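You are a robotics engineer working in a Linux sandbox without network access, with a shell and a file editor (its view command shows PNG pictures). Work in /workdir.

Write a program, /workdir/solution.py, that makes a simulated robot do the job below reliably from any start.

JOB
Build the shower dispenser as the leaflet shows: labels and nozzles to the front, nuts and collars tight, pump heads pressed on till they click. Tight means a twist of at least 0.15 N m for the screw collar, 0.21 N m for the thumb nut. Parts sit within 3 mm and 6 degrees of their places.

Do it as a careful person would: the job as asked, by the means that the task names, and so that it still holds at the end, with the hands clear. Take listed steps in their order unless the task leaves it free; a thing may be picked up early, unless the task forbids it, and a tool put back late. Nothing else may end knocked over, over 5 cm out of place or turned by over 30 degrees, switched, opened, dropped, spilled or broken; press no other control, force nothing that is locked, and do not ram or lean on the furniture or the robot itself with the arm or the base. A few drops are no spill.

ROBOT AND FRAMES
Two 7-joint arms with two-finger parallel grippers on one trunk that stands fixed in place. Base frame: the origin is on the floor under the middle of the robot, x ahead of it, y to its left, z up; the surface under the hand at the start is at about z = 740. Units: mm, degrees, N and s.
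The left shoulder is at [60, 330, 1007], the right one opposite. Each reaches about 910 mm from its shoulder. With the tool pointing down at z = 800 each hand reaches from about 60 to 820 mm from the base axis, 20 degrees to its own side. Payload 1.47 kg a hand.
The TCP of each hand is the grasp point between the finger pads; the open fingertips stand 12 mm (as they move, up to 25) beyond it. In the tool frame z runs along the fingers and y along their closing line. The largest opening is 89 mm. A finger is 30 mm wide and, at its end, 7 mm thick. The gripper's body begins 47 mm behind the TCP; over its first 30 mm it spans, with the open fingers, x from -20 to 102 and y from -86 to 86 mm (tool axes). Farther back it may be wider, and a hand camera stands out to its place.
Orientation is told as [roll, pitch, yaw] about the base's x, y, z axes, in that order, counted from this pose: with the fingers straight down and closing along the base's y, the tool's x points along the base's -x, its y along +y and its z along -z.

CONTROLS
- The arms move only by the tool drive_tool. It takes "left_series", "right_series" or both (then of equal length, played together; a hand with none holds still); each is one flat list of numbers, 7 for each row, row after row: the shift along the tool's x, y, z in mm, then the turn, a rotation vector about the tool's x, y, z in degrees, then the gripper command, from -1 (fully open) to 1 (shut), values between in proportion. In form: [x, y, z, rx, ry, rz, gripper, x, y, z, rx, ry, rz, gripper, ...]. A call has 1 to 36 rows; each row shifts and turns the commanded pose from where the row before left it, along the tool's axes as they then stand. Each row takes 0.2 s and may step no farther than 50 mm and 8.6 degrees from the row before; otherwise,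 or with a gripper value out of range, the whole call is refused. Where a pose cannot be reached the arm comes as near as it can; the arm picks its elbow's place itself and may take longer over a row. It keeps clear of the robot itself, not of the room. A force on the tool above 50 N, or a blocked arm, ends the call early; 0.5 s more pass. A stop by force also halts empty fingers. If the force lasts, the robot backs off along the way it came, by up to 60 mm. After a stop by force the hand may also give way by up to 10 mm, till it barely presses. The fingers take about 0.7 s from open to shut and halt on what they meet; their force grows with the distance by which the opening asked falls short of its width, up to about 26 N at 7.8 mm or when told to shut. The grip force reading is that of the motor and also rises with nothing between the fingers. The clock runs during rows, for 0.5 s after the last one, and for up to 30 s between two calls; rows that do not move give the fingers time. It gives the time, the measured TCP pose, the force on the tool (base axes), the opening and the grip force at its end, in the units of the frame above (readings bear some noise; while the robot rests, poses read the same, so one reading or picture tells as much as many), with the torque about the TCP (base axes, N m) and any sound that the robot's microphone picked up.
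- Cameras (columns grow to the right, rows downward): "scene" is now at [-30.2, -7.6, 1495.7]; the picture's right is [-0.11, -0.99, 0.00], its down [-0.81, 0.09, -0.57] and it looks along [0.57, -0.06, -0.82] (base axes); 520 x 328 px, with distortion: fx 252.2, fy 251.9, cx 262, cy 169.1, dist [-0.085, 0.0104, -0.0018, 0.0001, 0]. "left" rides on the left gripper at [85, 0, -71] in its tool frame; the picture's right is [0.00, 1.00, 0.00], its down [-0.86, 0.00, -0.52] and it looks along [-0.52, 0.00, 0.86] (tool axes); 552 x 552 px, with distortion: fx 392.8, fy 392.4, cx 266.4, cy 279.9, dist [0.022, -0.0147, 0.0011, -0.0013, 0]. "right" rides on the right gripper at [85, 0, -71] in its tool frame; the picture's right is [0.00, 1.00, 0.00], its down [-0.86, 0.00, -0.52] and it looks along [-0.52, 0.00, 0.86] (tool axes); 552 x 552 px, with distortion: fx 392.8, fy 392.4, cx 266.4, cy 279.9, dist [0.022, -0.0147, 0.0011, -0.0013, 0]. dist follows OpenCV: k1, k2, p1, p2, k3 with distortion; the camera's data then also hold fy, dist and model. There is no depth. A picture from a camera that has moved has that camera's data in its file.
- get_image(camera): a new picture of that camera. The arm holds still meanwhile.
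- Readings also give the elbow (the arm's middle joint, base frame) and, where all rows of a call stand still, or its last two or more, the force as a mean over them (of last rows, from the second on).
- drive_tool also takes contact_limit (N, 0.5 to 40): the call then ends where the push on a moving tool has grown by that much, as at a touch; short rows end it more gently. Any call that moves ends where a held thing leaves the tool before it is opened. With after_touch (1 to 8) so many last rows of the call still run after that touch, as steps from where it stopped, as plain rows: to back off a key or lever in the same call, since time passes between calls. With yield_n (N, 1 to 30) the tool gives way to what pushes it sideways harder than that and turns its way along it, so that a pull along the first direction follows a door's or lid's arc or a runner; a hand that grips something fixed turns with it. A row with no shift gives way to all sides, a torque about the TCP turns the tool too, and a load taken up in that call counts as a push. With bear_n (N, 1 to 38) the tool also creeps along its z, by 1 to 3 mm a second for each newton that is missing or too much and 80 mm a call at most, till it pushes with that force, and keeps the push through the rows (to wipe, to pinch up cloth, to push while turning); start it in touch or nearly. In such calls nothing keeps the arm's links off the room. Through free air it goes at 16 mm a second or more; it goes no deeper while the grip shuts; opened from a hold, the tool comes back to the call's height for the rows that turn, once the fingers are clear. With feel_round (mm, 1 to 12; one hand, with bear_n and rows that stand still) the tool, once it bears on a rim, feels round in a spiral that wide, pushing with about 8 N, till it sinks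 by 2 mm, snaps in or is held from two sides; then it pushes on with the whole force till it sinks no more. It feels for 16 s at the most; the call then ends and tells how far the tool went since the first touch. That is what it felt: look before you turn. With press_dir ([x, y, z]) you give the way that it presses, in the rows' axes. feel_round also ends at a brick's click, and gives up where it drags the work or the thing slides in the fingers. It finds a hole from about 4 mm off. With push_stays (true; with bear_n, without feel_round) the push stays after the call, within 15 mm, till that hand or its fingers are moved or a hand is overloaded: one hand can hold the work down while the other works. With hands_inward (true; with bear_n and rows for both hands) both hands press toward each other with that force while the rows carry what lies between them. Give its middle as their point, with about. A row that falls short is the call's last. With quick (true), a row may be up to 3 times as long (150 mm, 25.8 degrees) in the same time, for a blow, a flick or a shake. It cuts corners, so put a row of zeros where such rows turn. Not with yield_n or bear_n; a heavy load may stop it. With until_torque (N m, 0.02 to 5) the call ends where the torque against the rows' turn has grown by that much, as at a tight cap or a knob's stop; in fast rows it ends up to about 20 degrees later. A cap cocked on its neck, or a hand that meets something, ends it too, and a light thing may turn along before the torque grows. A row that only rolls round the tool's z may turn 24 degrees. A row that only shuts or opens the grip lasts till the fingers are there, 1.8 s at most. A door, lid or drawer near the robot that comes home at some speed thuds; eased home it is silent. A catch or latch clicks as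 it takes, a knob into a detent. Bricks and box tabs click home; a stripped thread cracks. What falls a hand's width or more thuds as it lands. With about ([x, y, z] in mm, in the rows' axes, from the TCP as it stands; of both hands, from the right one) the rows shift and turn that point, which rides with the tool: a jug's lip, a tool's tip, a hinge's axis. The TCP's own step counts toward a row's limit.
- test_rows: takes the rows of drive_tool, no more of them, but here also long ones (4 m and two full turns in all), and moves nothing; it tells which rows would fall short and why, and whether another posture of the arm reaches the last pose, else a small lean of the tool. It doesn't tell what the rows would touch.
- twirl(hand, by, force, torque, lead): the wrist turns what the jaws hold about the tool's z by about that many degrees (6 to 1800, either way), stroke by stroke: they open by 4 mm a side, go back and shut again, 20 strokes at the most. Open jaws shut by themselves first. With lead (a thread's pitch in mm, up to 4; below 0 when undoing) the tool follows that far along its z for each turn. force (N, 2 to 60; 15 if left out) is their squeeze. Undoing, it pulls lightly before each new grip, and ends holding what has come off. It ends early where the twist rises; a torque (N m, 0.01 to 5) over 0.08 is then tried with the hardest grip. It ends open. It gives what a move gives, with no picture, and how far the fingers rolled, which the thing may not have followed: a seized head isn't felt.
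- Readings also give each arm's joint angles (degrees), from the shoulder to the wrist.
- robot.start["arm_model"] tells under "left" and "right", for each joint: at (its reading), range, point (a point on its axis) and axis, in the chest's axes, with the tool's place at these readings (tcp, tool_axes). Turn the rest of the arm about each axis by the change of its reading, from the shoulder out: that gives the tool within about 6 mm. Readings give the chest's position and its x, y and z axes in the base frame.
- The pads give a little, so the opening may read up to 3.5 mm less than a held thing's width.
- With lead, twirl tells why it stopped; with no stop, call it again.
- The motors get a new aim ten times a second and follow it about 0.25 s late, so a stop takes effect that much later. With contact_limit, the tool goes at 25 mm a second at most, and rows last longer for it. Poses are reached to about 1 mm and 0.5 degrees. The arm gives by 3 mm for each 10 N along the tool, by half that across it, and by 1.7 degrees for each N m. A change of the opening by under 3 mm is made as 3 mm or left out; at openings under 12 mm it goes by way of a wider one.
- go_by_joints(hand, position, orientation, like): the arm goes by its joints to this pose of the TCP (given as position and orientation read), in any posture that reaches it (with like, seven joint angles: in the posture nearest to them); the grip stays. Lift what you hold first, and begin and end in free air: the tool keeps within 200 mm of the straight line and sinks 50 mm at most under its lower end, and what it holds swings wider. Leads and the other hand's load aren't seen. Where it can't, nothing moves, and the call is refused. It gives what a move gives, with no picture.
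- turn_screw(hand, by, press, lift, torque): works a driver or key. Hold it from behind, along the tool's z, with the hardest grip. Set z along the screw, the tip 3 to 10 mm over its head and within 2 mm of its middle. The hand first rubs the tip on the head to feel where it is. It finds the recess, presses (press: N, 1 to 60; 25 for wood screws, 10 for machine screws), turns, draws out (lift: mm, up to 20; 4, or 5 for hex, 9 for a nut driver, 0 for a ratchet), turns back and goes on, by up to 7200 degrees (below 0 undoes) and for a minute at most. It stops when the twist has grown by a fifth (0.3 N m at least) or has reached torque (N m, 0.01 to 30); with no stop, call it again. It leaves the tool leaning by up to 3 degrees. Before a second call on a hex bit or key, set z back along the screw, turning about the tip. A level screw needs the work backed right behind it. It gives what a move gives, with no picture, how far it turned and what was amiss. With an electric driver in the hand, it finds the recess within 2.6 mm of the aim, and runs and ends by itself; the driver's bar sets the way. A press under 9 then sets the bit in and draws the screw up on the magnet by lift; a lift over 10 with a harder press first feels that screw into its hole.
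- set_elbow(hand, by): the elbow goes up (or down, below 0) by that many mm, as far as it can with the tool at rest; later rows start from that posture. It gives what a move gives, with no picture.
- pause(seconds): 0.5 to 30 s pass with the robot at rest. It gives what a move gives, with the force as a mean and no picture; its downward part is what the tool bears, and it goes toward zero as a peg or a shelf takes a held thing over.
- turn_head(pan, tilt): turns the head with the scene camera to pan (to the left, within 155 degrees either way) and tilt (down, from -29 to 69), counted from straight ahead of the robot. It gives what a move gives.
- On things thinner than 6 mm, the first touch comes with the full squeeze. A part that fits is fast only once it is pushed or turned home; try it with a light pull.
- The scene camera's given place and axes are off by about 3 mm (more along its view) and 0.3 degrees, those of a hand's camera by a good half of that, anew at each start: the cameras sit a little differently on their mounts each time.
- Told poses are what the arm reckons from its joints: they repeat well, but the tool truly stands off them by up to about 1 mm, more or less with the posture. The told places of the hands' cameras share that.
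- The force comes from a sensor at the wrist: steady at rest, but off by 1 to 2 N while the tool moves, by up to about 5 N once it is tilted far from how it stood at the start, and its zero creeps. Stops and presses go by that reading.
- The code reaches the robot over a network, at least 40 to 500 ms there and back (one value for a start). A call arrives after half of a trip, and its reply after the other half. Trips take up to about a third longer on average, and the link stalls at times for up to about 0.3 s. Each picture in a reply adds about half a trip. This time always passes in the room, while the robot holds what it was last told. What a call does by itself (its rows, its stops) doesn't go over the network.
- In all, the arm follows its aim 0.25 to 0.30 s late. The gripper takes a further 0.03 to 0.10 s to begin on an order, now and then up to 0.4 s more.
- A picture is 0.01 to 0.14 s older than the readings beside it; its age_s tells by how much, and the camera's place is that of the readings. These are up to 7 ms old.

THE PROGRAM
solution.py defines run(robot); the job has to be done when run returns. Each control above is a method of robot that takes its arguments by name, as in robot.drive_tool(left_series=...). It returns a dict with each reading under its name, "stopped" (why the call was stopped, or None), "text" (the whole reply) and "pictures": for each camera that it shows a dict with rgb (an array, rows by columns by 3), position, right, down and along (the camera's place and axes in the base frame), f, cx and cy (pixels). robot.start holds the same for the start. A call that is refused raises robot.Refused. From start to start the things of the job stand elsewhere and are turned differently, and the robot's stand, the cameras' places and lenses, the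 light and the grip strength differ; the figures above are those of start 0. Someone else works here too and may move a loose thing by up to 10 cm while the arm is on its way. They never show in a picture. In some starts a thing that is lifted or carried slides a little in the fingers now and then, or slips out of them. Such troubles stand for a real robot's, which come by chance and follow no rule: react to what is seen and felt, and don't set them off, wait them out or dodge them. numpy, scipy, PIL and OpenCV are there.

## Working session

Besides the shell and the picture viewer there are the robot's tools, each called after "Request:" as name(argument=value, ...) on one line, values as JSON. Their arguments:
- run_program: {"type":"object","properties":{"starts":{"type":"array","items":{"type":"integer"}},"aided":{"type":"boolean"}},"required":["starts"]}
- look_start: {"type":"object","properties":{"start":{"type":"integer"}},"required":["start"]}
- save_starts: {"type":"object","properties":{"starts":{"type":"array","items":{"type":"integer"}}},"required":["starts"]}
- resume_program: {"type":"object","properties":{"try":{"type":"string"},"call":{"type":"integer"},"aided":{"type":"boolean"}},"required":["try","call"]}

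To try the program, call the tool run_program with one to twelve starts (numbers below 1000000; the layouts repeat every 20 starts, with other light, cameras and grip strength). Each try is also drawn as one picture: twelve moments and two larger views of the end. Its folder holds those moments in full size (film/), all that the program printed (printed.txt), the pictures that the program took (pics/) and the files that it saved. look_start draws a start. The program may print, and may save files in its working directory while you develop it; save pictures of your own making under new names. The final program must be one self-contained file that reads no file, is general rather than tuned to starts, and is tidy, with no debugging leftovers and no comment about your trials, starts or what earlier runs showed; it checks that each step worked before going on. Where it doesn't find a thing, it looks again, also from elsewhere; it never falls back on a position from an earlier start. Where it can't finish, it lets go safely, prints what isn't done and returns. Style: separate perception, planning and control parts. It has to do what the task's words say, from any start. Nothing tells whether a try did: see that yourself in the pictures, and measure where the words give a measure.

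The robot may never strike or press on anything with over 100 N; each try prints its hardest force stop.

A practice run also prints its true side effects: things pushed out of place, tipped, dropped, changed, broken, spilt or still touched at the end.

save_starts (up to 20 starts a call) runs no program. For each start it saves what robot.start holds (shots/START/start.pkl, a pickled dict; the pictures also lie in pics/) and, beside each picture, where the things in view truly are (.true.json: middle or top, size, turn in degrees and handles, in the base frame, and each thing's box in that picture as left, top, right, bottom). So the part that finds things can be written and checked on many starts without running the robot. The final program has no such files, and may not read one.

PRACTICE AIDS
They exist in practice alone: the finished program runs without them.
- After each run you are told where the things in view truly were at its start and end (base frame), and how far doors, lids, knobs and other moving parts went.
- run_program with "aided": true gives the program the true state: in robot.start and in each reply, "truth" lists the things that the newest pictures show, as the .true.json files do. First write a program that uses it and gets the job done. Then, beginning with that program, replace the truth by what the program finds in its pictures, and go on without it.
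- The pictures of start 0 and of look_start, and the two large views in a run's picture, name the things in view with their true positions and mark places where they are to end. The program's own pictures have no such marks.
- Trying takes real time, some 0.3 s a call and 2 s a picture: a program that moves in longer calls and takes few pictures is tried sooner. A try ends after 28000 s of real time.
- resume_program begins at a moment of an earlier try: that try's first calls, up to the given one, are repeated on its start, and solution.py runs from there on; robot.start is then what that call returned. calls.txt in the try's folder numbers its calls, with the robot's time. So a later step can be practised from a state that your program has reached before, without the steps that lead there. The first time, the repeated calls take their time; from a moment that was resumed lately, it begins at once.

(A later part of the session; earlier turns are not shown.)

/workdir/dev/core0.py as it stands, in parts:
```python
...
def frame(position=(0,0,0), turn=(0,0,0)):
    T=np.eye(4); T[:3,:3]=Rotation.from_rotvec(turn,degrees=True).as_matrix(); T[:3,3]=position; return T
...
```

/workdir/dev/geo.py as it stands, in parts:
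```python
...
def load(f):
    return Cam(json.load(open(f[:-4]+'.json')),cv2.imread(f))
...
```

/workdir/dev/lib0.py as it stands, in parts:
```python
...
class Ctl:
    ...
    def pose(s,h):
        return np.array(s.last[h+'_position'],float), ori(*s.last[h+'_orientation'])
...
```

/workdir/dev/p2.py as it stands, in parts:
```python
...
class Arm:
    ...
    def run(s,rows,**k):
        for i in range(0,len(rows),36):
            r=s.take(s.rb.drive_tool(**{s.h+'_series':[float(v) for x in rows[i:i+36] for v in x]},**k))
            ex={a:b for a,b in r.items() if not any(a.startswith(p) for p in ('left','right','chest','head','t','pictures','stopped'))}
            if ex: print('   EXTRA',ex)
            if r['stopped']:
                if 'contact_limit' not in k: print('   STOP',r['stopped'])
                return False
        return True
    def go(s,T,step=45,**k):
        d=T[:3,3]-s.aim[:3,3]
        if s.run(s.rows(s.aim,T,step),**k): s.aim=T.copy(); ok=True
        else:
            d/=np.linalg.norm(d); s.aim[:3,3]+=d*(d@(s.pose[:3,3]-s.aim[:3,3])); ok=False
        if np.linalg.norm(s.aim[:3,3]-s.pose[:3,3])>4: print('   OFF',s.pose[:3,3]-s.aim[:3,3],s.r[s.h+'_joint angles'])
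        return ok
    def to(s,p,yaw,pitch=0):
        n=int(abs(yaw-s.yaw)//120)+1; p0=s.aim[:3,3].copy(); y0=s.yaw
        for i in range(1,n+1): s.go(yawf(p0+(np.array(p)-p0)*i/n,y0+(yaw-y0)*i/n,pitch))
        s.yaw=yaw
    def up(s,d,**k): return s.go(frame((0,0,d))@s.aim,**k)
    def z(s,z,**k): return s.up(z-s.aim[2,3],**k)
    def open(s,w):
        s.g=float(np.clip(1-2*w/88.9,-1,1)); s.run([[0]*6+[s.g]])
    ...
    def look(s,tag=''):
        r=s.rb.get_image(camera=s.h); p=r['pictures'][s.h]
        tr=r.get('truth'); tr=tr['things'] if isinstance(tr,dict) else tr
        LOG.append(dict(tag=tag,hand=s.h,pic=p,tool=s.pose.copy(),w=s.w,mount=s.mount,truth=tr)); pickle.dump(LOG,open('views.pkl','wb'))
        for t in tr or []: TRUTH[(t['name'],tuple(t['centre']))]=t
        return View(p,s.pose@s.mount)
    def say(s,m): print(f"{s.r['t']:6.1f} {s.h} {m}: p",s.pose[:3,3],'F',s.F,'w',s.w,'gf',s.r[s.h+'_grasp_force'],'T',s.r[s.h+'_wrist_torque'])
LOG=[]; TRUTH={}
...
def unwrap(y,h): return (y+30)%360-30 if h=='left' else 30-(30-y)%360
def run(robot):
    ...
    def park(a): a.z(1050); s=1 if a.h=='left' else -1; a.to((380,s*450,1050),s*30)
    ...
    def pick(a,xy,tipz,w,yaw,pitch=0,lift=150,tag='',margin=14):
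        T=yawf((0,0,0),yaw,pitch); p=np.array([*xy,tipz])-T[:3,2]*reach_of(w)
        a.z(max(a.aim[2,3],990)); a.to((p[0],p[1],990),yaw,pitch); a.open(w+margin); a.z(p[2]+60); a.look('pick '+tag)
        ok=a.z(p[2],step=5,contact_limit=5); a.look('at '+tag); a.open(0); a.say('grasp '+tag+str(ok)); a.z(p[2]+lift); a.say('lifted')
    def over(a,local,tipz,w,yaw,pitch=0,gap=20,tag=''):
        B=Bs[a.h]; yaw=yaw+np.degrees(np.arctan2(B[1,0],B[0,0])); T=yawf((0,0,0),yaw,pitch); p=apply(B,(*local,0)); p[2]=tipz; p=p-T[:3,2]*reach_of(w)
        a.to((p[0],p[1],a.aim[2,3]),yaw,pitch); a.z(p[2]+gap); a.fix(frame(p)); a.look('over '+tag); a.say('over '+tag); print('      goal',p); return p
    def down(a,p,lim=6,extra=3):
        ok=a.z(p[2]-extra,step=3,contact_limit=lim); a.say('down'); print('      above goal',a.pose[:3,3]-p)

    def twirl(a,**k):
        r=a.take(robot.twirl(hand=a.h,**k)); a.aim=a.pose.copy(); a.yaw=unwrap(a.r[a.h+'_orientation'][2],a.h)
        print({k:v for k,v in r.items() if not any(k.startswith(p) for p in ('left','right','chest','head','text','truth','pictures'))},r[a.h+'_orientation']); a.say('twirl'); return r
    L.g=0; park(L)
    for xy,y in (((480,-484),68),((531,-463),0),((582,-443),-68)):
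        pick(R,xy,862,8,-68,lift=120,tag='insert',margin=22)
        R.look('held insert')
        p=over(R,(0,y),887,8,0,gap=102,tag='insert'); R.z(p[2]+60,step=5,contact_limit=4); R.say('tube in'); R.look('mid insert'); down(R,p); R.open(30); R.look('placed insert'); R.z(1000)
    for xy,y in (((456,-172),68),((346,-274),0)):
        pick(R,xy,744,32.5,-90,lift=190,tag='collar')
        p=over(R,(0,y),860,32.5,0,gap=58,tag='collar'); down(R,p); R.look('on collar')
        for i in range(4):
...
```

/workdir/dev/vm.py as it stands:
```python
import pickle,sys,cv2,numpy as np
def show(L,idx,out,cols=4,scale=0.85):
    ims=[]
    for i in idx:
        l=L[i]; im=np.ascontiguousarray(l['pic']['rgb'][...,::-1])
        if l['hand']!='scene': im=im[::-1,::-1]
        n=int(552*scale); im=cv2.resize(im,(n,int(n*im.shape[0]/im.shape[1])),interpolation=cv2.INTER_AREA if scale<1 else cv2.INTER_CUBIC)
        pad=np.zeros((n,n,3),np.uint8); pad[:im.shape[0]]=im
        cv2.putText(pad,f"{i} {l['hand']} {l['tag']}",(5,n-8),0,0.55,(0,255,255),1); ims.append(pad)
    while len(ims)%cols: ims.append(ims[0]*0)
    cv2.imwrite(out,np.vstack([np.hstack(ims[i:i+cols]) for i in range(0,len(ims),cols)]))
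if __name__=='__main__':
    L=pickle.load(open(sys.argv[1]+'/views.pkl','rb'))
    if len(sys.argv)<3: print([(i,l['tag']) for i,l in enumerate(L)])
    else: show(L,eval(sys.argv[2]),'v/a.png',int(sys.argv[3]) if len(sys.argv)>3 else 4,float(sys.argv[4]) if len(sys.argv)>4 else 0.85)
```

```bash
cd /workdir; python3 dev/vm.py runs/011_start0 "[18,19,20,21,22,25,26,27,28]" 3 1.0; cut -c1-160 runs/011_start0/calls.txt | awk 'NR>60' | head -100
```

```text
61 106.4 s drive_tool
62 107.6 s drive_tool
63 111.2 s drive_tool
64 112.8 s drive_tool
65 114.5 s drive_tool
66 114.7 s get_image
67 118.1 s drive_tool
68 118.4 s get_image
69 120.4 s drive_tool
70 122.3 s drive_tool
71 125.0 s drive_tool
72 126.2 s drive_tool
73 128.0 s drive_tool
74 129.0 s drive_tool
75 129.3 s get_image
76 132.5 s drive_tool
77 133.8 s drive_tool
78 134.1 s get_image
79 135.8 s drive_tool
80 136.9 s drive_tool
81 140.2 s drive_tool
82 141.6 s drive_tool
83 143.2 s drive_tool
84 143.5 s get_image
85 146.9 s drive_tool
86 147.2 s get_image
87 148.6 s drive_tool
88 150.3 s drive_tool
89 151.6 s drive_tool
90 152.7 s drive_tool
91 153.8 s drive_tool
92 154.8 s drive_tool
93 155.9 s drive_tool
94 156.1 s get_image
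95 160.1 s drive_tool
96 219.8 s twirl
97 220.0 s get_image
98 280.5 s twirl
99 280.8 s get_image
100 324.7 s twirl
101 325.0 s get_image
102 326.7 s drive_tool
103 328.2 s drive_tool
104 329.5 s drive_tool
105 332.4 s drive_tool
106 333.4 s drive_tool
107 335.4 s drive_tool
108 337.2 s drive_tool
109 338.5 s drive_tool
110 338.8 s get_image
111 342.2 s drive_tool
112 342.5 s get_image
113 343.9 s drive_tool
114 345.4 s drive_tool
115 345.7 s get_image
116 349.2 s drive_tool
117 350.2 s drive_tool
118 351.4 s drive_tool
119 352.4 s drive_tool
120 352.8 s get_image
121 355.6 s drive_tool
122 355.9 s get_image
123 361.1 s drive_tool
124 362.3 s drive_tool
125 362.6 s get_image
126 364.1 s drive_tool
127 365.2 s drive_tool
128 368.2 s drive_tool
129 369.2 s drive_tool
130 370.3 s drive_tool
131 370.6 s get_image
132 374.0 s drive_tool
133 374.3 s get_image
134 376.0 s drive_tool
135 377.5 s drive_tool
136 377.7 s get_image
137 380.9 s drive_tool
138 382.1 s drive_tool
139 383.2 s drive_tool
140 383.5 s get_image
141 386.3 s drive_tool
142 386.6 s get_image
143 391.8 s drive_tool
144 393.0 s drive_tool
145 393.3 s get_image
146 394.9 s drive_tool
147 395.9 s drive_tool
148 398.6 s drive_tool
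149 399.7 s drive_tool
150 400.8 s drive_tool
151 401.1 s get_image
152 404.5 s drive_tool
153 404.8 s get_image
154 406.5 s drive_tool
155 407.9 s drive_tool
156 408.1 s get_image
157 411.2 s drive_tool
158 412.3 s drive_tool
159 413.3 s drive_tool
160 414.4 s drive_tool
```

View /workdir/v/a.png

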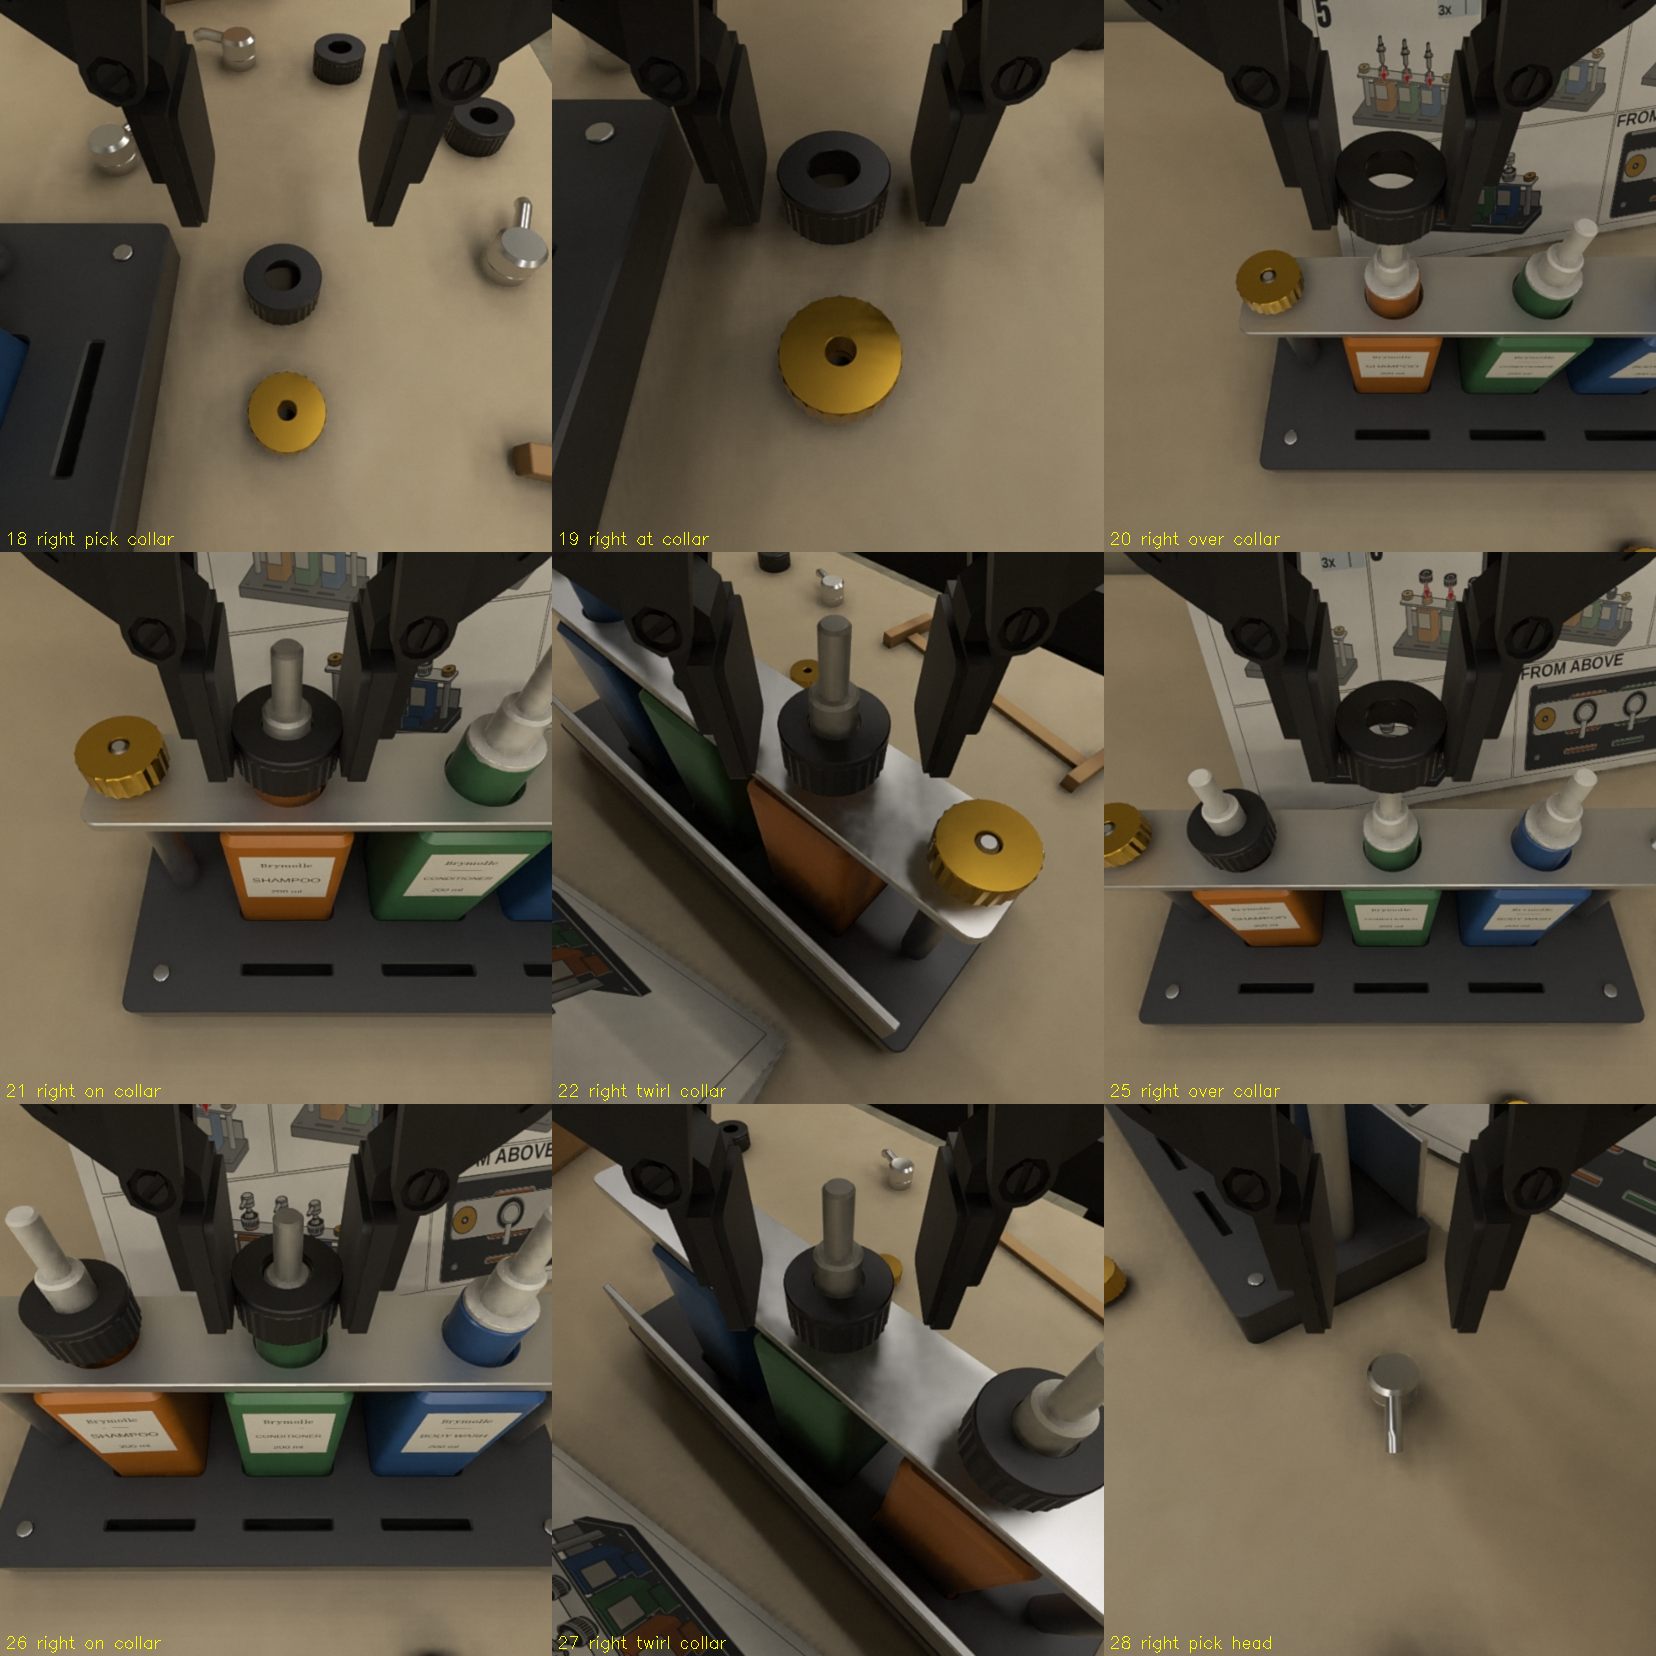

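View /workdir/runs/011_start0/film.png

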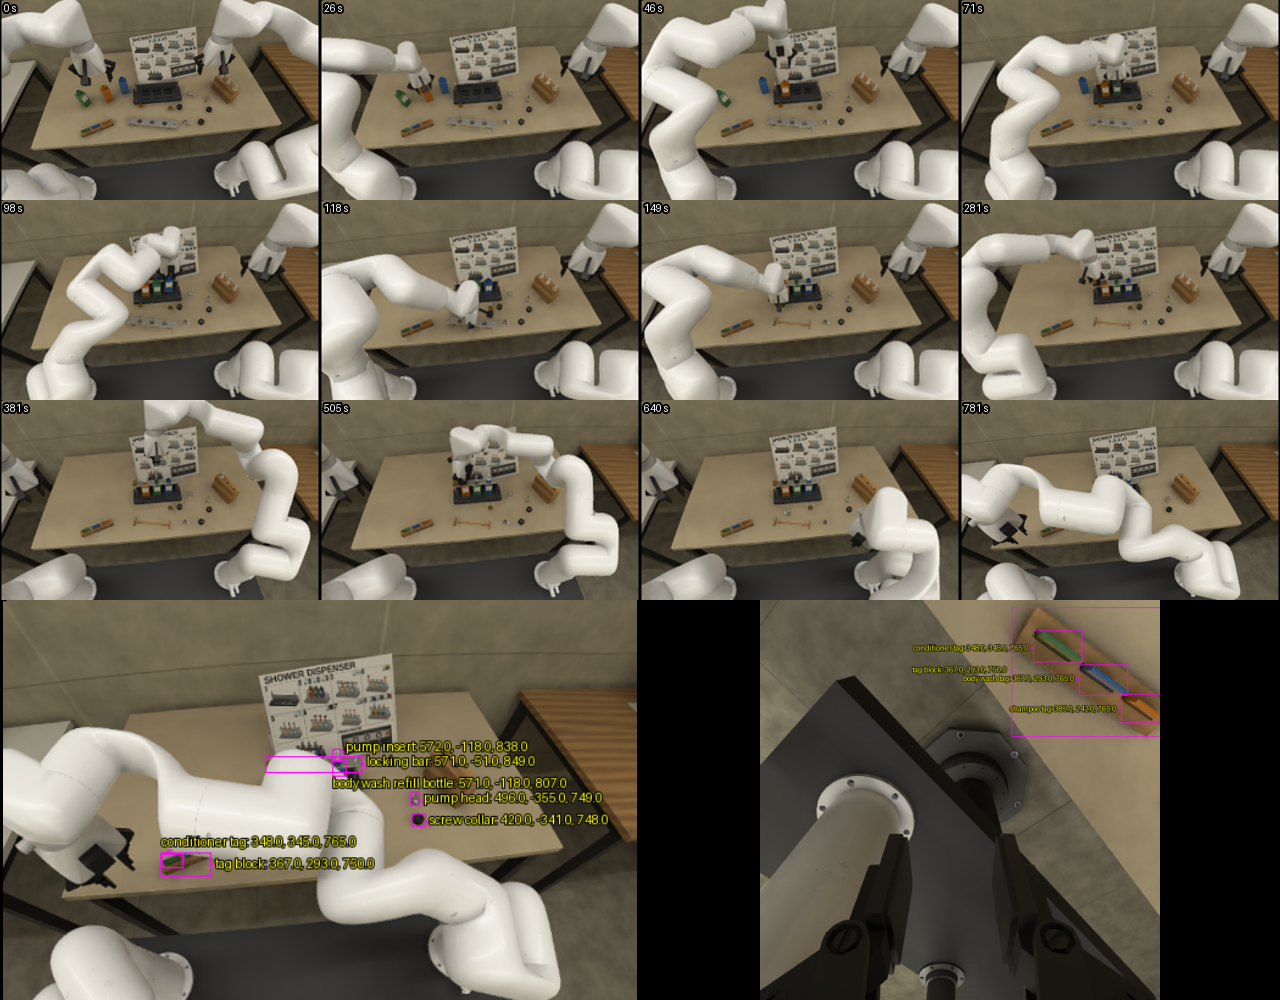

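```bash
cd /workdir; cut -c1-100 runs/011_start0/calls.txt | awk 'NR>160' | head -70 | paste - - - - ; grep -n -E "twirl|STOP|EXTRA|head" runs/011_start0/printed.txt | cut -c1-330 | head -20; ls runs/011_start0 runs/011_start0/film
```

```text
161 415.4 s drive_tool	162 415.7 s get_image	163 418.5 s drive_tool	164 418.8 s get_image
165 424.0 s drive_tool	166 425.2 s drive_tool	167 425.6 s get_image	168 427.2 s drive_tool
169 428.3 s drive_tool	170 431.6 s drive_tool	171 432.8 s drive_tool	172 434.4 s drive_tool
173 434.7 s get_image	174 438.1 s drive_tool	175 438.4 s get_image	176 439.8 s drive_tool
177 441.7 s drive_tool	178 445.0 s drive_tool	179 446.0 s drive_tool	180 447.1 s drive_tool
181 448.1 s drive_tool	182 449.2 s drive_tool	183 449.5 s get_image	184 454.6 s drive_tool
185 454.9 s get_image	186 505.4 s twirl	187 505.6 s get_image	188 507.1 s drive_tool
189 508.7 s drive_tool	190 509.8 s drive_tool	191 512.5 s drive_tool	192 513.5 s drive_tool
193 515.2 s drive_tool	194 515.5 s get_image	195 518.9 s drive_tool	196 519.2 s get_image
197 520.7 s drive_tool	198 522.5 s drive_tool	199 526.0 s drive_tool	200 527.1 s drive_tool
201 528.1 s drive_tool	202 529.2 s drive_tool	203 529.5 s get_image	204 534.2 s drive_tool
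205 534.5 s get_image	206 607.3 s twirl	207 607.6 s get_image	208 608.9 s drive_tool
209 610.3 s drive_tool	210 611.4 s drive_tool	211 614.4 s drive_tool	212 617.5 s drive_tool
213 618.7 s drive_tool	214 620.5 s drive_tool	215 620.8 s get_image	216 624.2 s drive_tool
217 624.5 s get_image	218 625.9 s drive_tool	219 627.7 s drive_tool	220 629.4 s drive_tool
221 632.3 s drive_tool	222 635.8 s drive_tool	223 636.9 s drive_tool	224 638.9 s drive_tool
225 640.0 s drive_tool	226 641.0 s drive_tool	227 641.3 s get_image	228 645.4 s drive_tool
229 645.7 s get_image	230 647.0 s drive_tool		
29: 505.4 right twirl: p [570.9  18.2 886.1] F [ 0.  -0.2  0.5] w 48.8 gf 0.0 T [0.01, 0.0, 0.01]
37: 607.3 right twirl: p [571.8 -50.3 888.9] F [0.4 0.1 0.5] w 49.2 gf 0.1 T [-0.04, 0.06, 0.0]
38: 625.9 right grasp headTrue: p [ 546.8 -254.   768.5] F [0.3 0.  0.5] w 22.1 gf 25.9 T [-0.03, 0.04, 0.0]
40:   EXTRA {'heard': 'thud'}
41:   STOP stopped in row 6 (right hand): the held thing left the tool; the commanded pose is now the measured one
48: 641.0 right over head: p [ 153.4 -239.3  949.5] F [ 0.2 -0.2  0.6] w 0.0 gf 19.5 T [0.02, 0.03, 0.01]
78:   EXTRA {'stops so far': '1, the hardest at 50 N'}
79:   STOP stopped in row 4 (right hand): the force on the tool passed its limit at 50 N (the readings are from after the stop); the commanded pose is now the measured one
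81:   EXTRA {'stops so far': '1, the hardest at 50 N'}
83:   EXTRA {'stops so far': '1, the hardest at 50 N'}
84: 673.1 right grasp headTrue: p [441.  146.2 768.1] F [0.1 0.  0.8] w 0.0 gf 20.9 T [-0.02, 0.01, 0.01]
85:   EXTRA {'stops so far': '1, the hardest at 50 N'}
88:   EXTRA {'stops so far': '1, the hardest at 50 N'}
90:   EXTRA {'stops so far': '1, the hardest at 50 N'}
92:   EXTRA {'stops so far': '1, the hardest at 50 N'}
94:   EXTRA {'stops so far': '1, the hardest at 50 N'}
96:   EXTRA {'stops so far': '1, the hardest at 50 N'}
98:   EXTRA {'stops so far': '1, the hardest at 50 N'}
100:   EXTRA {'stops so far': '1, the hardest at 50 N'}
102: 692.5 right over head: p [186.6 314.  908.7] F [0.  0.1 0.5] w 0.0 gf 21.1 T [-0.03, 0.0, 0.01]
runs/011_start0:
calls.txt
film
film.png
pics
printed.txt
solution.py
views.pkl

runs/011_start0/film:
00_0s.png
01_26s.png
02_46s.png
03_71s.png
04_98s.png
05_118s.png
06_149s.png
07_281s.png
08_381s.png
09_505s.png
10_640s.png
11_781s.png
```

```bash
cd /workdir; python3 - <<'E'
s=open('dev/p2.py').read()
s=s.replace("""            d/=np.linalg.norm(d); s.aim[:3,3]+=d*(d@(s.pose[:3,3]-s.aim[:3,3])); ok=False
""","""            ok=False
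            if 'measured one' in s.r['stopped']:
                s.aim=s.pose.copy(); raise RuntimeError(s.r['stopped'])
            d/=np.linalg.norm(d); s.aim[:3,3]+=d*(d@(s.pose[:3,3]-s.aim[:3,3]))
""").replace("pickle.dump(LOG,open('views.pkl','wb'))","pickle.dump(LOG,open('views.pkl','wb'))").replace("for p in ('left','right','chest','head','t','pictures','stopped')","for p in ('left','right','chest','head ','t','pictures','stopped')")
i=s.index("    L.g=0; park(L)")
s=s[:i]+'''
    L.g=0; R.g=1
    R.say('start'); R.open(60); R.z(1000); R.to((400,-20,1000),0); R.look('fallen'); R.z(900); R.look('fallen'); R.z(1000)
    for xy,yaw,y in (((349,-195),-23,68),):
        a=np.radians(yaw); xy=np.array(xy)-10.5*np.array([np.sin(a),-np.cos(a)])
        pick(R,xy,744,21.8,unwrap(yaw+90,'right'),lift=190,tag='head')
        p=over(R,(0,y),895,21.8,0,gap=30,tag='head'); down(R,p,4,14); R.look('on head')
        for i in range(16):
            R.up(-1); R.say('press')
            if R.F[2]>33: break
        R.look('pressed'); R.up(R.F[2]/3); R.say('relaxed'); R.up(1); R.say('pull'); R.up(1); R.say('pull')
        R.open(36); R.look('placed head'); R.z(1000)
    park(R)
    for xy,y in (((385,242),68),((348,345),0)):
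        pick(L,xy,773,42,20,-25,lift=60,tag='tag',margin=6)
        L.z(850); L.to((430,50,850),0,-25); L.look('tag held')
        p=over(L,(-48,y),776,42,0,-25,gap=25,tag='tag'); down(L,p,5,8); L.look('tag in'); L.open(52); L.look('placed tag'); L.go(L.aim@frame((0,0,-50))); L.look('placed tag'); L.to((430,50,900),0,-25)
'''
open('dev/p3.py','w').write(s)
E
cat dev/core0.py dev/p3.py > solution.py; python3 -c "
import json
d=json.load(open('shots/0/pics/000_scene.true.json')) if 0 else None
import glob; print(glob.glob('shots/0/*')+glob.glob('shots/0/pics/*'))"
```

```text
['shots/0/start.pkl', 'shots/0/pics', 'shots/0/pics/000_scene.png', 'shots/0/pics/000_left.json', 'shots/0/pics/000_left.png', 'shots/0/pics/000_scene.json', 'shots/0/pics/000_scene.true.json', 'shots/0/pics/000_right.true.json', 'shots/0/pics/000_right.png', 'shots/0/pics/000_left.true.json', 'shots/0/pics/000_right.json']
```

Request:
resume_program(try="011_start0", call=221, aided=true)

```text
start 0: the program ran to its end; ended at 696 s after 99 calls; force stops 3, the hardest at 69 N; side effects: none; picture: runs/012_start0/film.png
truly, at the start (base frame, mm): shampoo refill bottle middle [564.0, 248.0, 801.0], turned 118.0 degrees; pump insert middle [480.0, -484.0, 815.0], turned -68.0 degrees; shampoo tag middle [385.0, 242.0, 765.0], turned -70.0 degrees; conditioner refill bottle middle [544.0, 386.0, 801.0], turned -34.0 degrees; pump insert middle [531.0, -463.0, 815.0], turned -68.0 degrees; conditioner tag middle [348.0, 345.0, 765.0], turned -70.0 degrees; body wash refill bottle middle [616.0, 148.0, 801.0], turned -172.0 degrees; pump insert middle [582.0, -443.0, 815.0], turned -68.0 degrees; body wash tag middle [367.0, 293.0, 765.0], turned -70.0 degrees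; locking bar middle [369.0, -5.0, 754.0], turned -102.0 degrees; screw collar middle [456.0, -172.0, 748.0], turned -98.0 degrees; pump head middle [541.0, -263.0, 749.0], turned -34.0 degrees; screw collar middle [346.0, -274.0, 748.0], turned -59.0 degrees; pump head middle [496.0, -355.0, 749.0], turned 66.0 degrees; screw collar middle [420.0, -341.0, 748.0], turned 122.0 degrees; pump head middle [349.0, -195.0, 749.0], turned -23.0 degrees
truly, at the end (base frame, mm): shampoo refill bottle middle [572.0, 18.0, 807.0], turned -89.0 degrees; pump insert middle [571.0, 17.0, 838.0], turned -5.0 degrees; shampoo tag middle [533.0, 18.0, 776.0], turned -90.0 degrees; conditioner refill bottle middle [572.0, -50.0, 807.0], turned -92.0 degrees; pump insert middle [572.0, -50.0, 838.0], turned -4.0 degrees; conditioner tag middle [524.0, -51.0, 766.0], turned -90.0 degrees; body wash refill bottle middle [572.0, -118.0, 807.0], turned -90.0 degrees; pump insert middle [572.0, -118.0, 838.0], turned 1.0 degrees; body wash tag middle [368.0, 294.0, 765.0], turned -71.0 degrees; locking bar middle [572.0, -51.0, 849.0], turned -90.0 degrees; screw collar middle [572.0, 18.0, 865.0], turned -25.0 degrees; pump head middle [541.0, -263.0, 749.0], turned -34.0 degrees; screw collar middle [340.0, -273.0, 748.0], turned -57.0 degrees; pump head middle [496.0, -355.0, 749.0], turned 66.0 degrees; screw collar middle [420.0, -341.0, 748.0], turned 122.0 degrees; pump head middle [405.0, 132.0, 748.0], turned -179.0 degrees
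the hardest at 69 N'}
   EXTRA {'stops so far': '3, the hardest at 69 N'}
   EXTRA {'stops so far': '3, the hardest at 69 N'}
   EXTRA {'stops so far': '3, the hardest at 69 N'}
 646.7 left grasp tagTrue: p [375.6 238.6 795.2] F [0.6 0.  0.1] w 41.9 gf 25.4 T [0.0, 0.07, 0.01]
   EXTRA {'stops so far': '3, the hardest at 69 N'}
 647.9 left lifted: p [375.  238.9 854.7] F [ 0.5 -0.1  0.2] w 41.9 gf 26.0 T [0.01, 0.08, 0.03]
   EXTRA {'stops so far': '3, the hardest at 69 N'}
   EXTRA {'stops so far': '3, the hardest at 69 N'}
   EXTRA {'stops so far': '3, the hardest at 69 N'}
   EXTRA {'stops so far': '3, the hardest at 69 N'}
   EXTRA {'stops so far': '3, the hardest at 69 N'}
   EXTRA {'stops so far': '3, the hardest at 69 N'}
   EXTRA {'stops so far': '3, the hardest at 69 N'}
 656.9 left over tag: p [512.1  17.1 823.1] F [0.5 0.  0.3] w 41.9 gf 25.6 T [0.02, 0.09, 0.01]
      goal [512.86  17.4  797.33]
   EXTRA {'stops so far': '3, the hardest at 69 N'}
 659.3 left down: p [512.   16.6 812.3] F [ 0.6 -0.3  0.9] w 41.9 gf 26.1 T [0.02, 0.09, 0.01]
      above goal [-0.86 -0.8  14.97]
   EXTRA {'stops so far': '3, the hardest at 69 N'}
   EXTRA {'stops so far': '3, the hardest at 69 N'}
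   EXTRA {'stops so far': '3, the hardest at 69 N'}
   EXTRA {'stops so far': '3, the hardest at 69 N'}
   EXTRA {'stops so far': '3, the hardest at 69 N'}
   EXTRA {'stops so far': '3, the hardest at 69 N'}
   EXTRA {'stops so far': '3, the hardest at 69 N'}
   EXTRA {'stops so far': '3, the hardest at 69 N'}
   EXTRA {'stops so far': '3, the hardest at 69 N'}
 677.6 left grasp tagTrue: p [338.6 341.4 794.9] F [0.6 0.3 0.2] w 41.9 gf 25.9 T [-0.03, 0.09, 0.0]
   EXTRA {'stops so far': '3, the hardest at 69 N'}
 679.1 left lifted: p [338.4 341.1 854.6] F [ 0.4 -0.1 -0.2] w 41.9 gf 25.8 T [0.04, 0.03, 0.0]
   EXTRA {'stops so far': '3, the hardest at 69 N'}
   EXTRA {'stops so far': '3, the hardest at 69 N'}
   EXTRA {'stops so far': '3, the hardest at 69 N'}
   EXTRA {'stops so far': '3, the hardest at 69 N'}
 687.0 left over tag: p [512.6 -50.7 822.8] F [ 0.6 -0.2 -0.1] w 41.9 gf 25.4 T [0.03, 0.06, 0.01]
      goal [512.86 -50.6  797.33]
   EXTRA {'stops so far': '3, the hardest at 69 N'}
 690.5 left down: p [513.  -50.8 798.3] F [0.  0.4 0.5] w 41.9 gf 25.9 T [0.0, 0.03, -0.01]
      above goal [ 0.14 -0.2   0.97]
   EXTRA {'stops so far': '3, the hardest at 69 N'}
   EXTRA {'stops so far': '3, the hardest at 69 N'}
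   EXTRA {'stops so far': '3, the hardest at 69 N'}
```

```bash
cd /workdir; grep -v "stops so far" runs/012_start0/printed.txt | cut -c1-200 | head -40; python3 dev/vm.py runs/012_start0; head -5 runs/012_start0/calls.txt;  python3 dev/vm.py runs/012_start0 "range(12)" 4 0.85
```

```text
 558.7 right start: p [ 708.5 -108.3  930. ] F [0.5 0.1 0.4] w 0.0 gf 20.9 T [-0.03, 0.07, 0.0]
   OFF [ -1.4  -0.8 -62.5] [175.7, -71.5, -93.2, 42.1, -76.3, 102.5, -60.1]
   OFF [ -1.1  -0.8 -62.1] [149.2, -75.1, -71.1, 116.3, -68.2, 99.5, -90.3]
   OFF [ -0.7   0.4 -62.7] [147.9, -81.6, -82.2, 122.6, -78.7, 91.9, -88.7]
   OFF [ -1.4  -0.5 -62.2] [149.4, -75.6, -70.9, 116.3, -68.5, 99.8, -90.0]
   OFF [ -1.4  -0.3 -62.1] [149.3, -75.6, -70.9, 116.4, -68.6, 99.6, -90.0]
   OFF [ -1.37  -0.59 -62.87] [132.8, -65.4, -70.7, 127.3, -59.4, 89.0, 1.7]
   OFF [ -0.84  -0.48 -64.73] [111.3, -51.8, -65.7, 137.4, -47.3, 76.1, 87.0]
   OFF [ -0.7   -1.07 -65.1 ] [80.8, -40.5, -49.6, 147.0, -32.4, 65.4, 166.5]
   OFF [  0.6   -0.27 -64.23] [102.4, -0.9, -76.8, 158.3, -1.1, 21.9, 139.8]
 586.2 right grasp headFalse: p [ 353.4 -184.3  765.4] F [-1.1 -0.7  6.8] w 22.1 gf 26.0 T [-0.07, 0.03, -0.01]
 588.3 right lifted: p [ 353.1 -186.   958.2] F [0.3 0.1 0.6] w 22.1 gf 26.6 T [-0.02, 0.04, 0.0]
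 601.9 right over head: p [571.4  18.4 951. ] F [0.1 0.  0.5] w 22.1 gf 25.2 T [-0.02, 0.02, 0.0]
      goal [571.1   18.3  919.83]
 605.3 right down: p [571.1  18.5 927.3] F [ 0.1 -0.3  1.2] w 22.1 gf 25.9 T [-0.02, 0.03, 0.0]
      above goal [0.   0.2  7.47]
 606.8 right press: p [571.1  18.6 927.3] F [ 0.3 -0.3  2.7] w 22.1 gf 26.2 T [-0.02, 0.03, 0.0]
 607.9 right press: p [571.1  18.6 927.3] F [ 0.1 -0.6  4.5] w 22.1 gf 26.4 T [-0.03, 0.03, 0.0]
 609.0 right press: p [571.1  18.6 927.3] F [-0.2 -1.   6.1] w 22.1 gf 26.2 T [-0.05, 0.01, 0.0]
   OFF [-1.3 -0.3  4. ] [168.2, -68.3, -89.7, 77.1, -68.8, 94.4, -113.6]
 610.0 right press: p [571.2  18.7 927.3] F [-0.3 -1.3  7.5] w 22.1 gf 25.8 T [-0.08, 0.03, -0.01]
   OFF [-1.3 -0.2  5. ] [168.2, -68.3, -89.7, 77.1, -68.8, 94.3, -113.5]
 611.2 right press: p [571.2  18.8 927.3] F [-0.5 -1.7  8.9] w 22.1 gf 26.3 T [-0.09, 0.04, -0.01]
   OFF [-1.4 -0.4  6. ] [168.0, -68.3, -89.6, 77.4, -68.9, 94.2, -113.5]
 612.2 right press: p [571.1  18.6 927.3] F [-0.4 -0.9 10.4] w 22.1 gf 26.2 T [-0.06, 0.05, -0.02]
   OFF [-1.3 -0.2  7. ] [168.1, -68.3, -89.7, 77.2, -68.9, 94.3, -113.5]
 613.2 right press: p [571.2  18.8 927.3] F [-0.9 -2.2 11.7] w 22.1 gf 25.1 T [-0.14, 0.02, -0.01]
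   OFF [-1.3 -0.3  8. ] [168.0, -68.3, -89.6, 77.4, -68.9, 94.1, -113.5]
 614.2 right press: p [571.2  18.7 927.3] F [-0.7 -1.5 12.6] w 22.1 gf 25.3 T [-0.1, 0.03, -0.01]
   OFF [-1.3 -0.1  8.9] [168.1, -68.3, -89.7, 77.3, -68.9, 94.2, -113.5]
 615.3 right press: p [571.2  18.9 927.2] F [-1.  -2.5 14.5] w 22.1 gf 25.1 T [-0.17, 0.01, -0.01]
   OFF [-1.3 -0.2  9.8] [167.9, -68.3, -89.6, 77.5, -69.0, 94.0, -113.4]
 616.4 right press: p [571.2  18.8 927.1] F [-0.8 -2.1 15.4] w 22.1 gf 26.3 T [-0.11, 0.05, -0.01]
   OFF [-1.2 -0.1 10.7] [167.9, -68.3, -89.7, 77.5, -69.0, 94.0, -113.4]
 617.5 right press: p [571.3  18.9 927. ] F [-1.1 -2.4 16.7] w 22.1 gf 25.8 T [-0.13, 0.04, -0.01]
   OFF [-1.2 -0.1 11.6] [167.9, -68.3, -89.7, 77.6, -69.0, 93.9, -113.4]
 618.6 right press: p [571.3  18.9 926.9] F [-1.4 -2.9 18. ] w 22.1 gf 25.8 T [-0.14, 0.04, 0.0]
   OFF [-1.4  0.2 12.5] [167.9, -68.3, -89.7, 77.5, -69.0, 93.9, -113.4]
 619.7 right press: p [571.1  19.2 926.8] F [-1.5 -2.8 18.2] w 22.1 gf 25.6 T [-0.17, 0.03, -0.01]
   OFF [-1.4  0.3 12.7] [167.9, -68.4, -89.7, 77.6, -69.1, 93.8, -113.4]
[(0, 'fallen'), (1, 'fallen'), (2, 'pick head'), (3, 'at head'), (4, 'over head'), (5, 'on head'), (6, 'pressed'), (7, 'placed head'), (8, 'pick tag'), (9, 'at tag'), (10, 'tag held'), (11, 'over tag'), (12, 'tag in'), (13, 'placed tag'), (14, 'placed tag'), (15, 'pick tag'), (16, 'at tag'), (17, 'tag held'), (18, 'over tag'), (19, 'tag in'), (20, 'placed tag'), (21, 'placed tag')]
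1 1.1 s drive_tool
2 4.0 s drive_tool
3 6.0 s drive_tool
4 6.4 s get_image
5 7.9 s drive_tool
```

View /workdir/v/a.png

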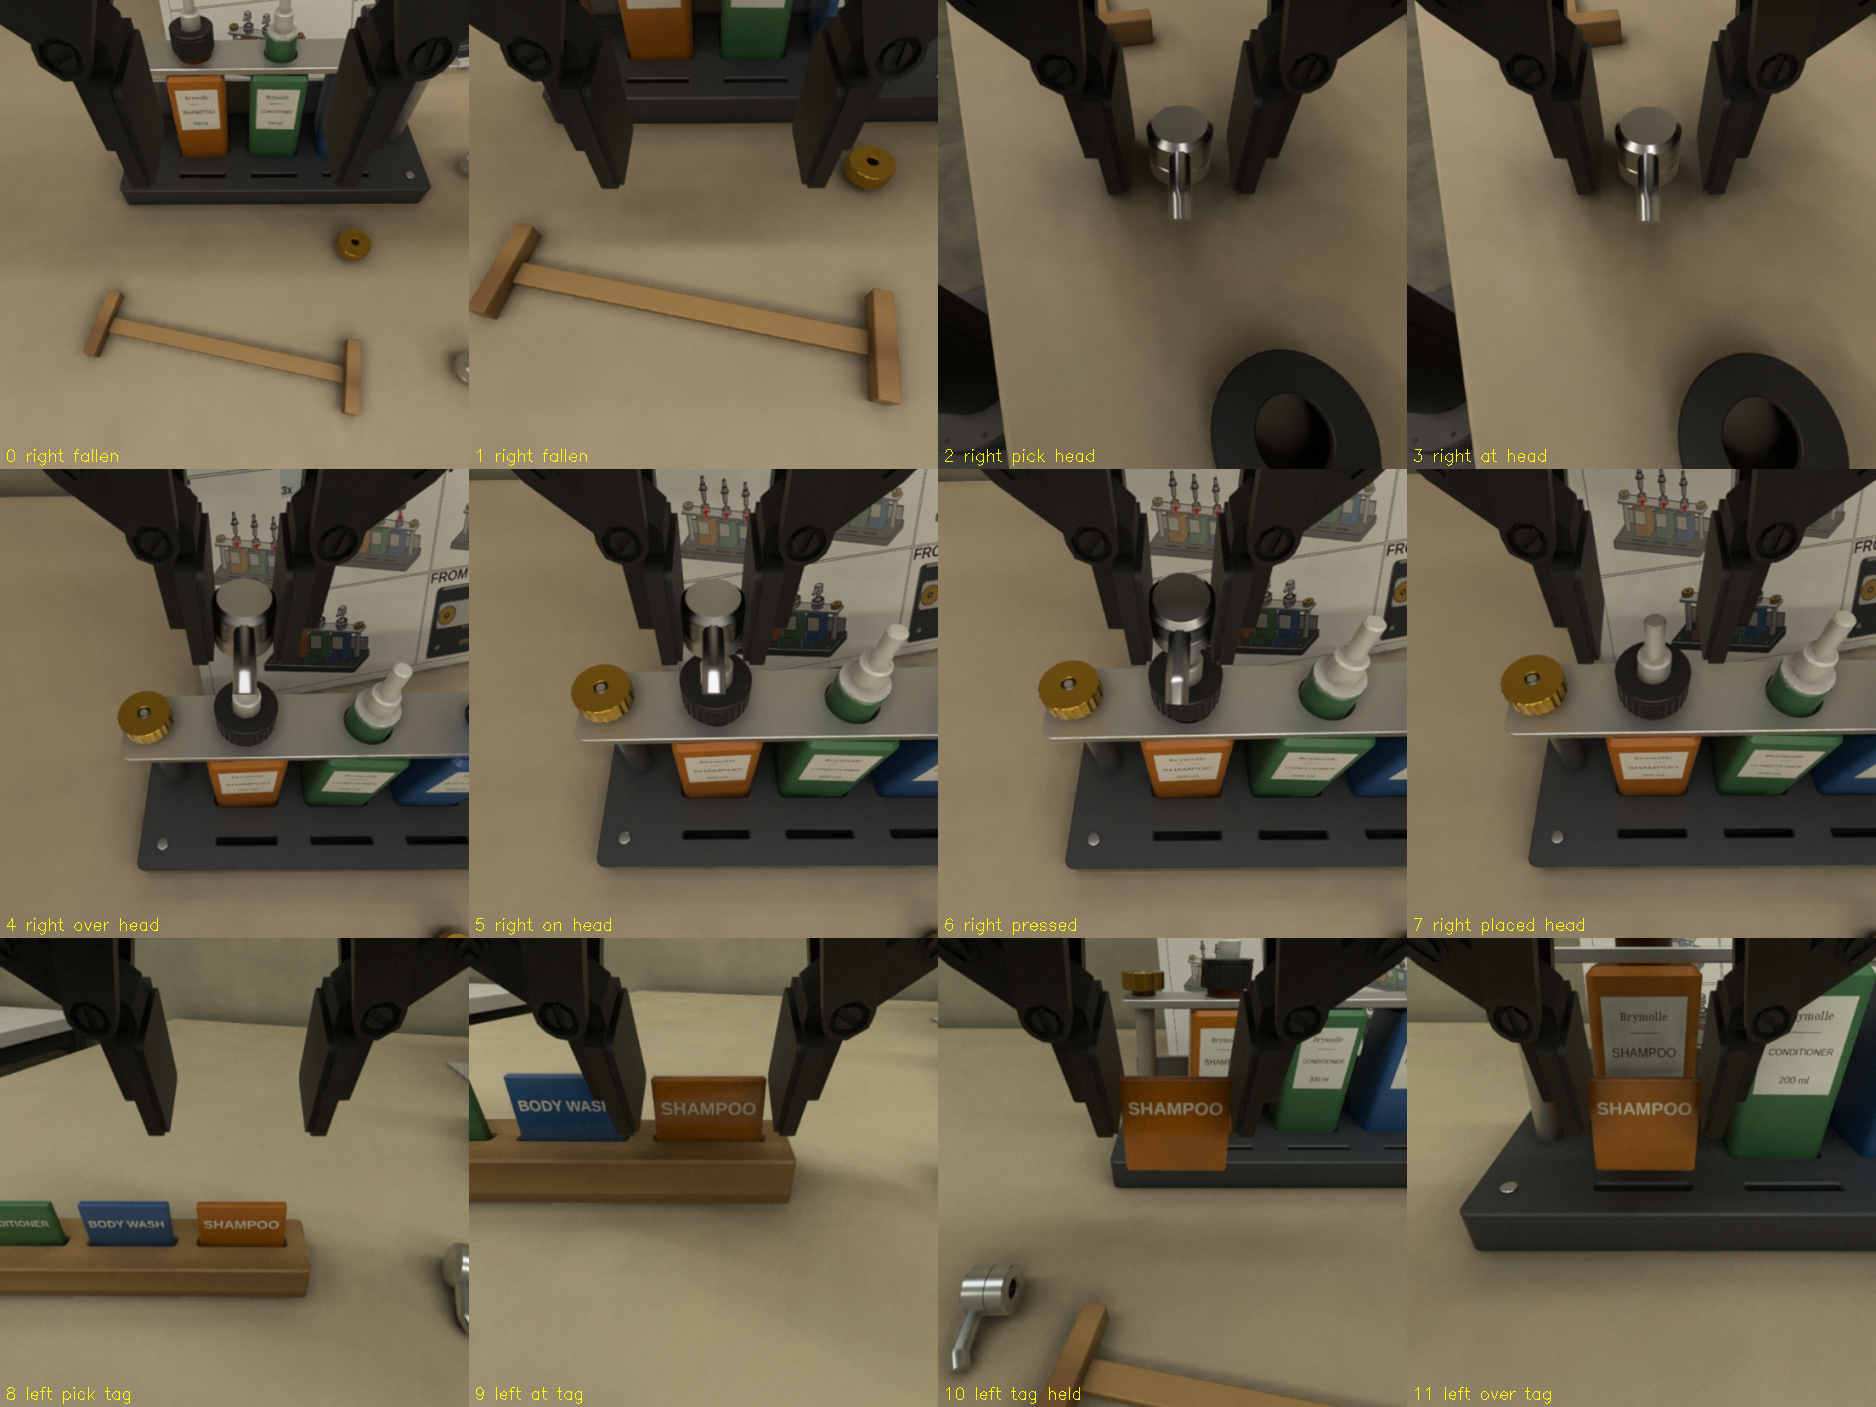

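```bash
cd /workdir; python3 - <<'E'
import cv2,numpy as np
ims=[]
for s in range(20):
    im=cv2.imread(f'shots/{s}/pics/000_scene.png')[20:260,60:460]
    im=cv2.resize(im,(480,288),interpolation=cv2.INTER_CUBIC); cv2.putText(im,str(s),(5,280),0,0.7,(0,255,255),2); ims.append(im)
cv2.imwrite('v/a.png',np.vstack([np.hstack(ims[i:i+4]) for i in range(0,20,4)]))
E
python3 - <<'E'
import pickle,json
d=pickle.load(open('/workdir/shots/0/start.pkl','rb'))
print([k for k in d]); print(json.dumps(d['arm_model'])[:1800])
print(open('/workdir/shots/0/pics/000_scene.true.json').read()[:600])
E
```

```text
['stopped', 'text', 't', 'left_position', 'left_orientation', 'left_force', 'left_wrist_torque', 'left_gripper_width', 'left_grasp_force', 'left_joint angles', 'left_elbow', 'right_position', 'right_orientation', 'right_force', 'right_wrist_torque', 'right_gripper_width', 'right_grasp_force', 'right_joint angles', 'right_elbow', 'chest position', 'chest axes', 'head pan, tilt', 'pictures', 'arm_model']
{"left": {"at": [38.51, -18.99, -15.0, 119.89, -4.81, 78.5, -154.73], "range": [[-175.0, 175.0], [-116.0, 118.0], [-175.0, 175.0], [-3.0, 181.0], [-175.0, 175.0], [-95.0, 178.0], [-175.0, 175.0]], "point": [[60.0, 330.0, 0.0], [60.0, 330.0, 0.0], [-14.6, 389.3, 277.1], [31.4, 370.1, 293.6], [351.7, 226.3, 301.1], [351.7, 226.3, 301.1], [420.4, 193.7, 204.2]], "axis": [[0.0, 0.0, -1.0], [0.6226, 0.7825, 0.0], [0.2546, -0.2026, -0.9456], [0.4099, 0.9082, -0.0842], [-0.8862, 0.4184, 0.1988], [0.4265, 0.9045, -0.002], [0.0004, 0.002, 1.0]], "slides": [false, false, false, false, false, false, false], "tcp": [420.3, 193.4, 54.4], "tool_axes": [[-1.0, -0.0003, 0.0004], [-0.0003, 1.0, -0.002], [-0.0004, -0.002, -1.0]]}, "right": {"at": [89.51, -47.09, -57.58, 120.22, -38.2, 89.81, -137.29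], "range": [[-175.0, 175.0], [-116.0, 118.0], [-175.0, 175.0], [-3.0, 181.0], [-175.0, 175.0], [-95.0, 178.0], [-175.0, 175.0]], "point": [[60.0, -330.0, 0.0], [60.0, -330.0, 0.0], [58.2, -544.6, 199.5], [102.6, -525.8, 220.1], [387.1, -328.7, 279.9], [387.1, -328.7, 279.9], [443.0, -277.2, 182.9]], "axis": [[0.0, 0.0, 1.0], [-1.0, 0.0086, 0.0], [-0.0063, -0.7324, 0.6808], [-0.5313, 0.5792, 0.6183], [0.7352, 0.6779, -0.0034], [-0.6779, 0.7352, -0.0001], [0.0001, -0.0001, -1.0]], "slides": [false, false, false, false, false, false, false], "tcp": [443.0, -277.2, 33.1], "tool_axes": [[-1.0, 0.0005, -0.0001], [0.0005, 1.0, -0.0001], [0.0001, -0.0001, -1.0]]}}
{"time_s": 0.0, "things": [{"name": "shampoo refill bottle", "centre": [564.0, 248.0, 801.0], "size": [46.0, 46.0, 122.0], "yaw": 118.0, "tilt": 0, "foot_top_z": [740.0, 862.0], "box": [161, 139, 184, 169]}, {"name": "pump insert", "centre": [480.0, -484.0, 815.0], "size": [23.0, 23.0, 128.0], "yaw": -68.0, "tilt": 0, "foot_top_z": [751.0, 879.0], "box": [378, 139, 387, 149]}, {"name": "shampoo tag", "centre": [385.0, 242.0, 765.0], "size": [42.0, 4.0, 40.0], "yaw": -70.0, "tilt": 0, "foot_top_z": [745.0, 785.0], "box": [164, 196, 179, 205]}, {"name": "conditioner refill bottle", "centre": [54
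```

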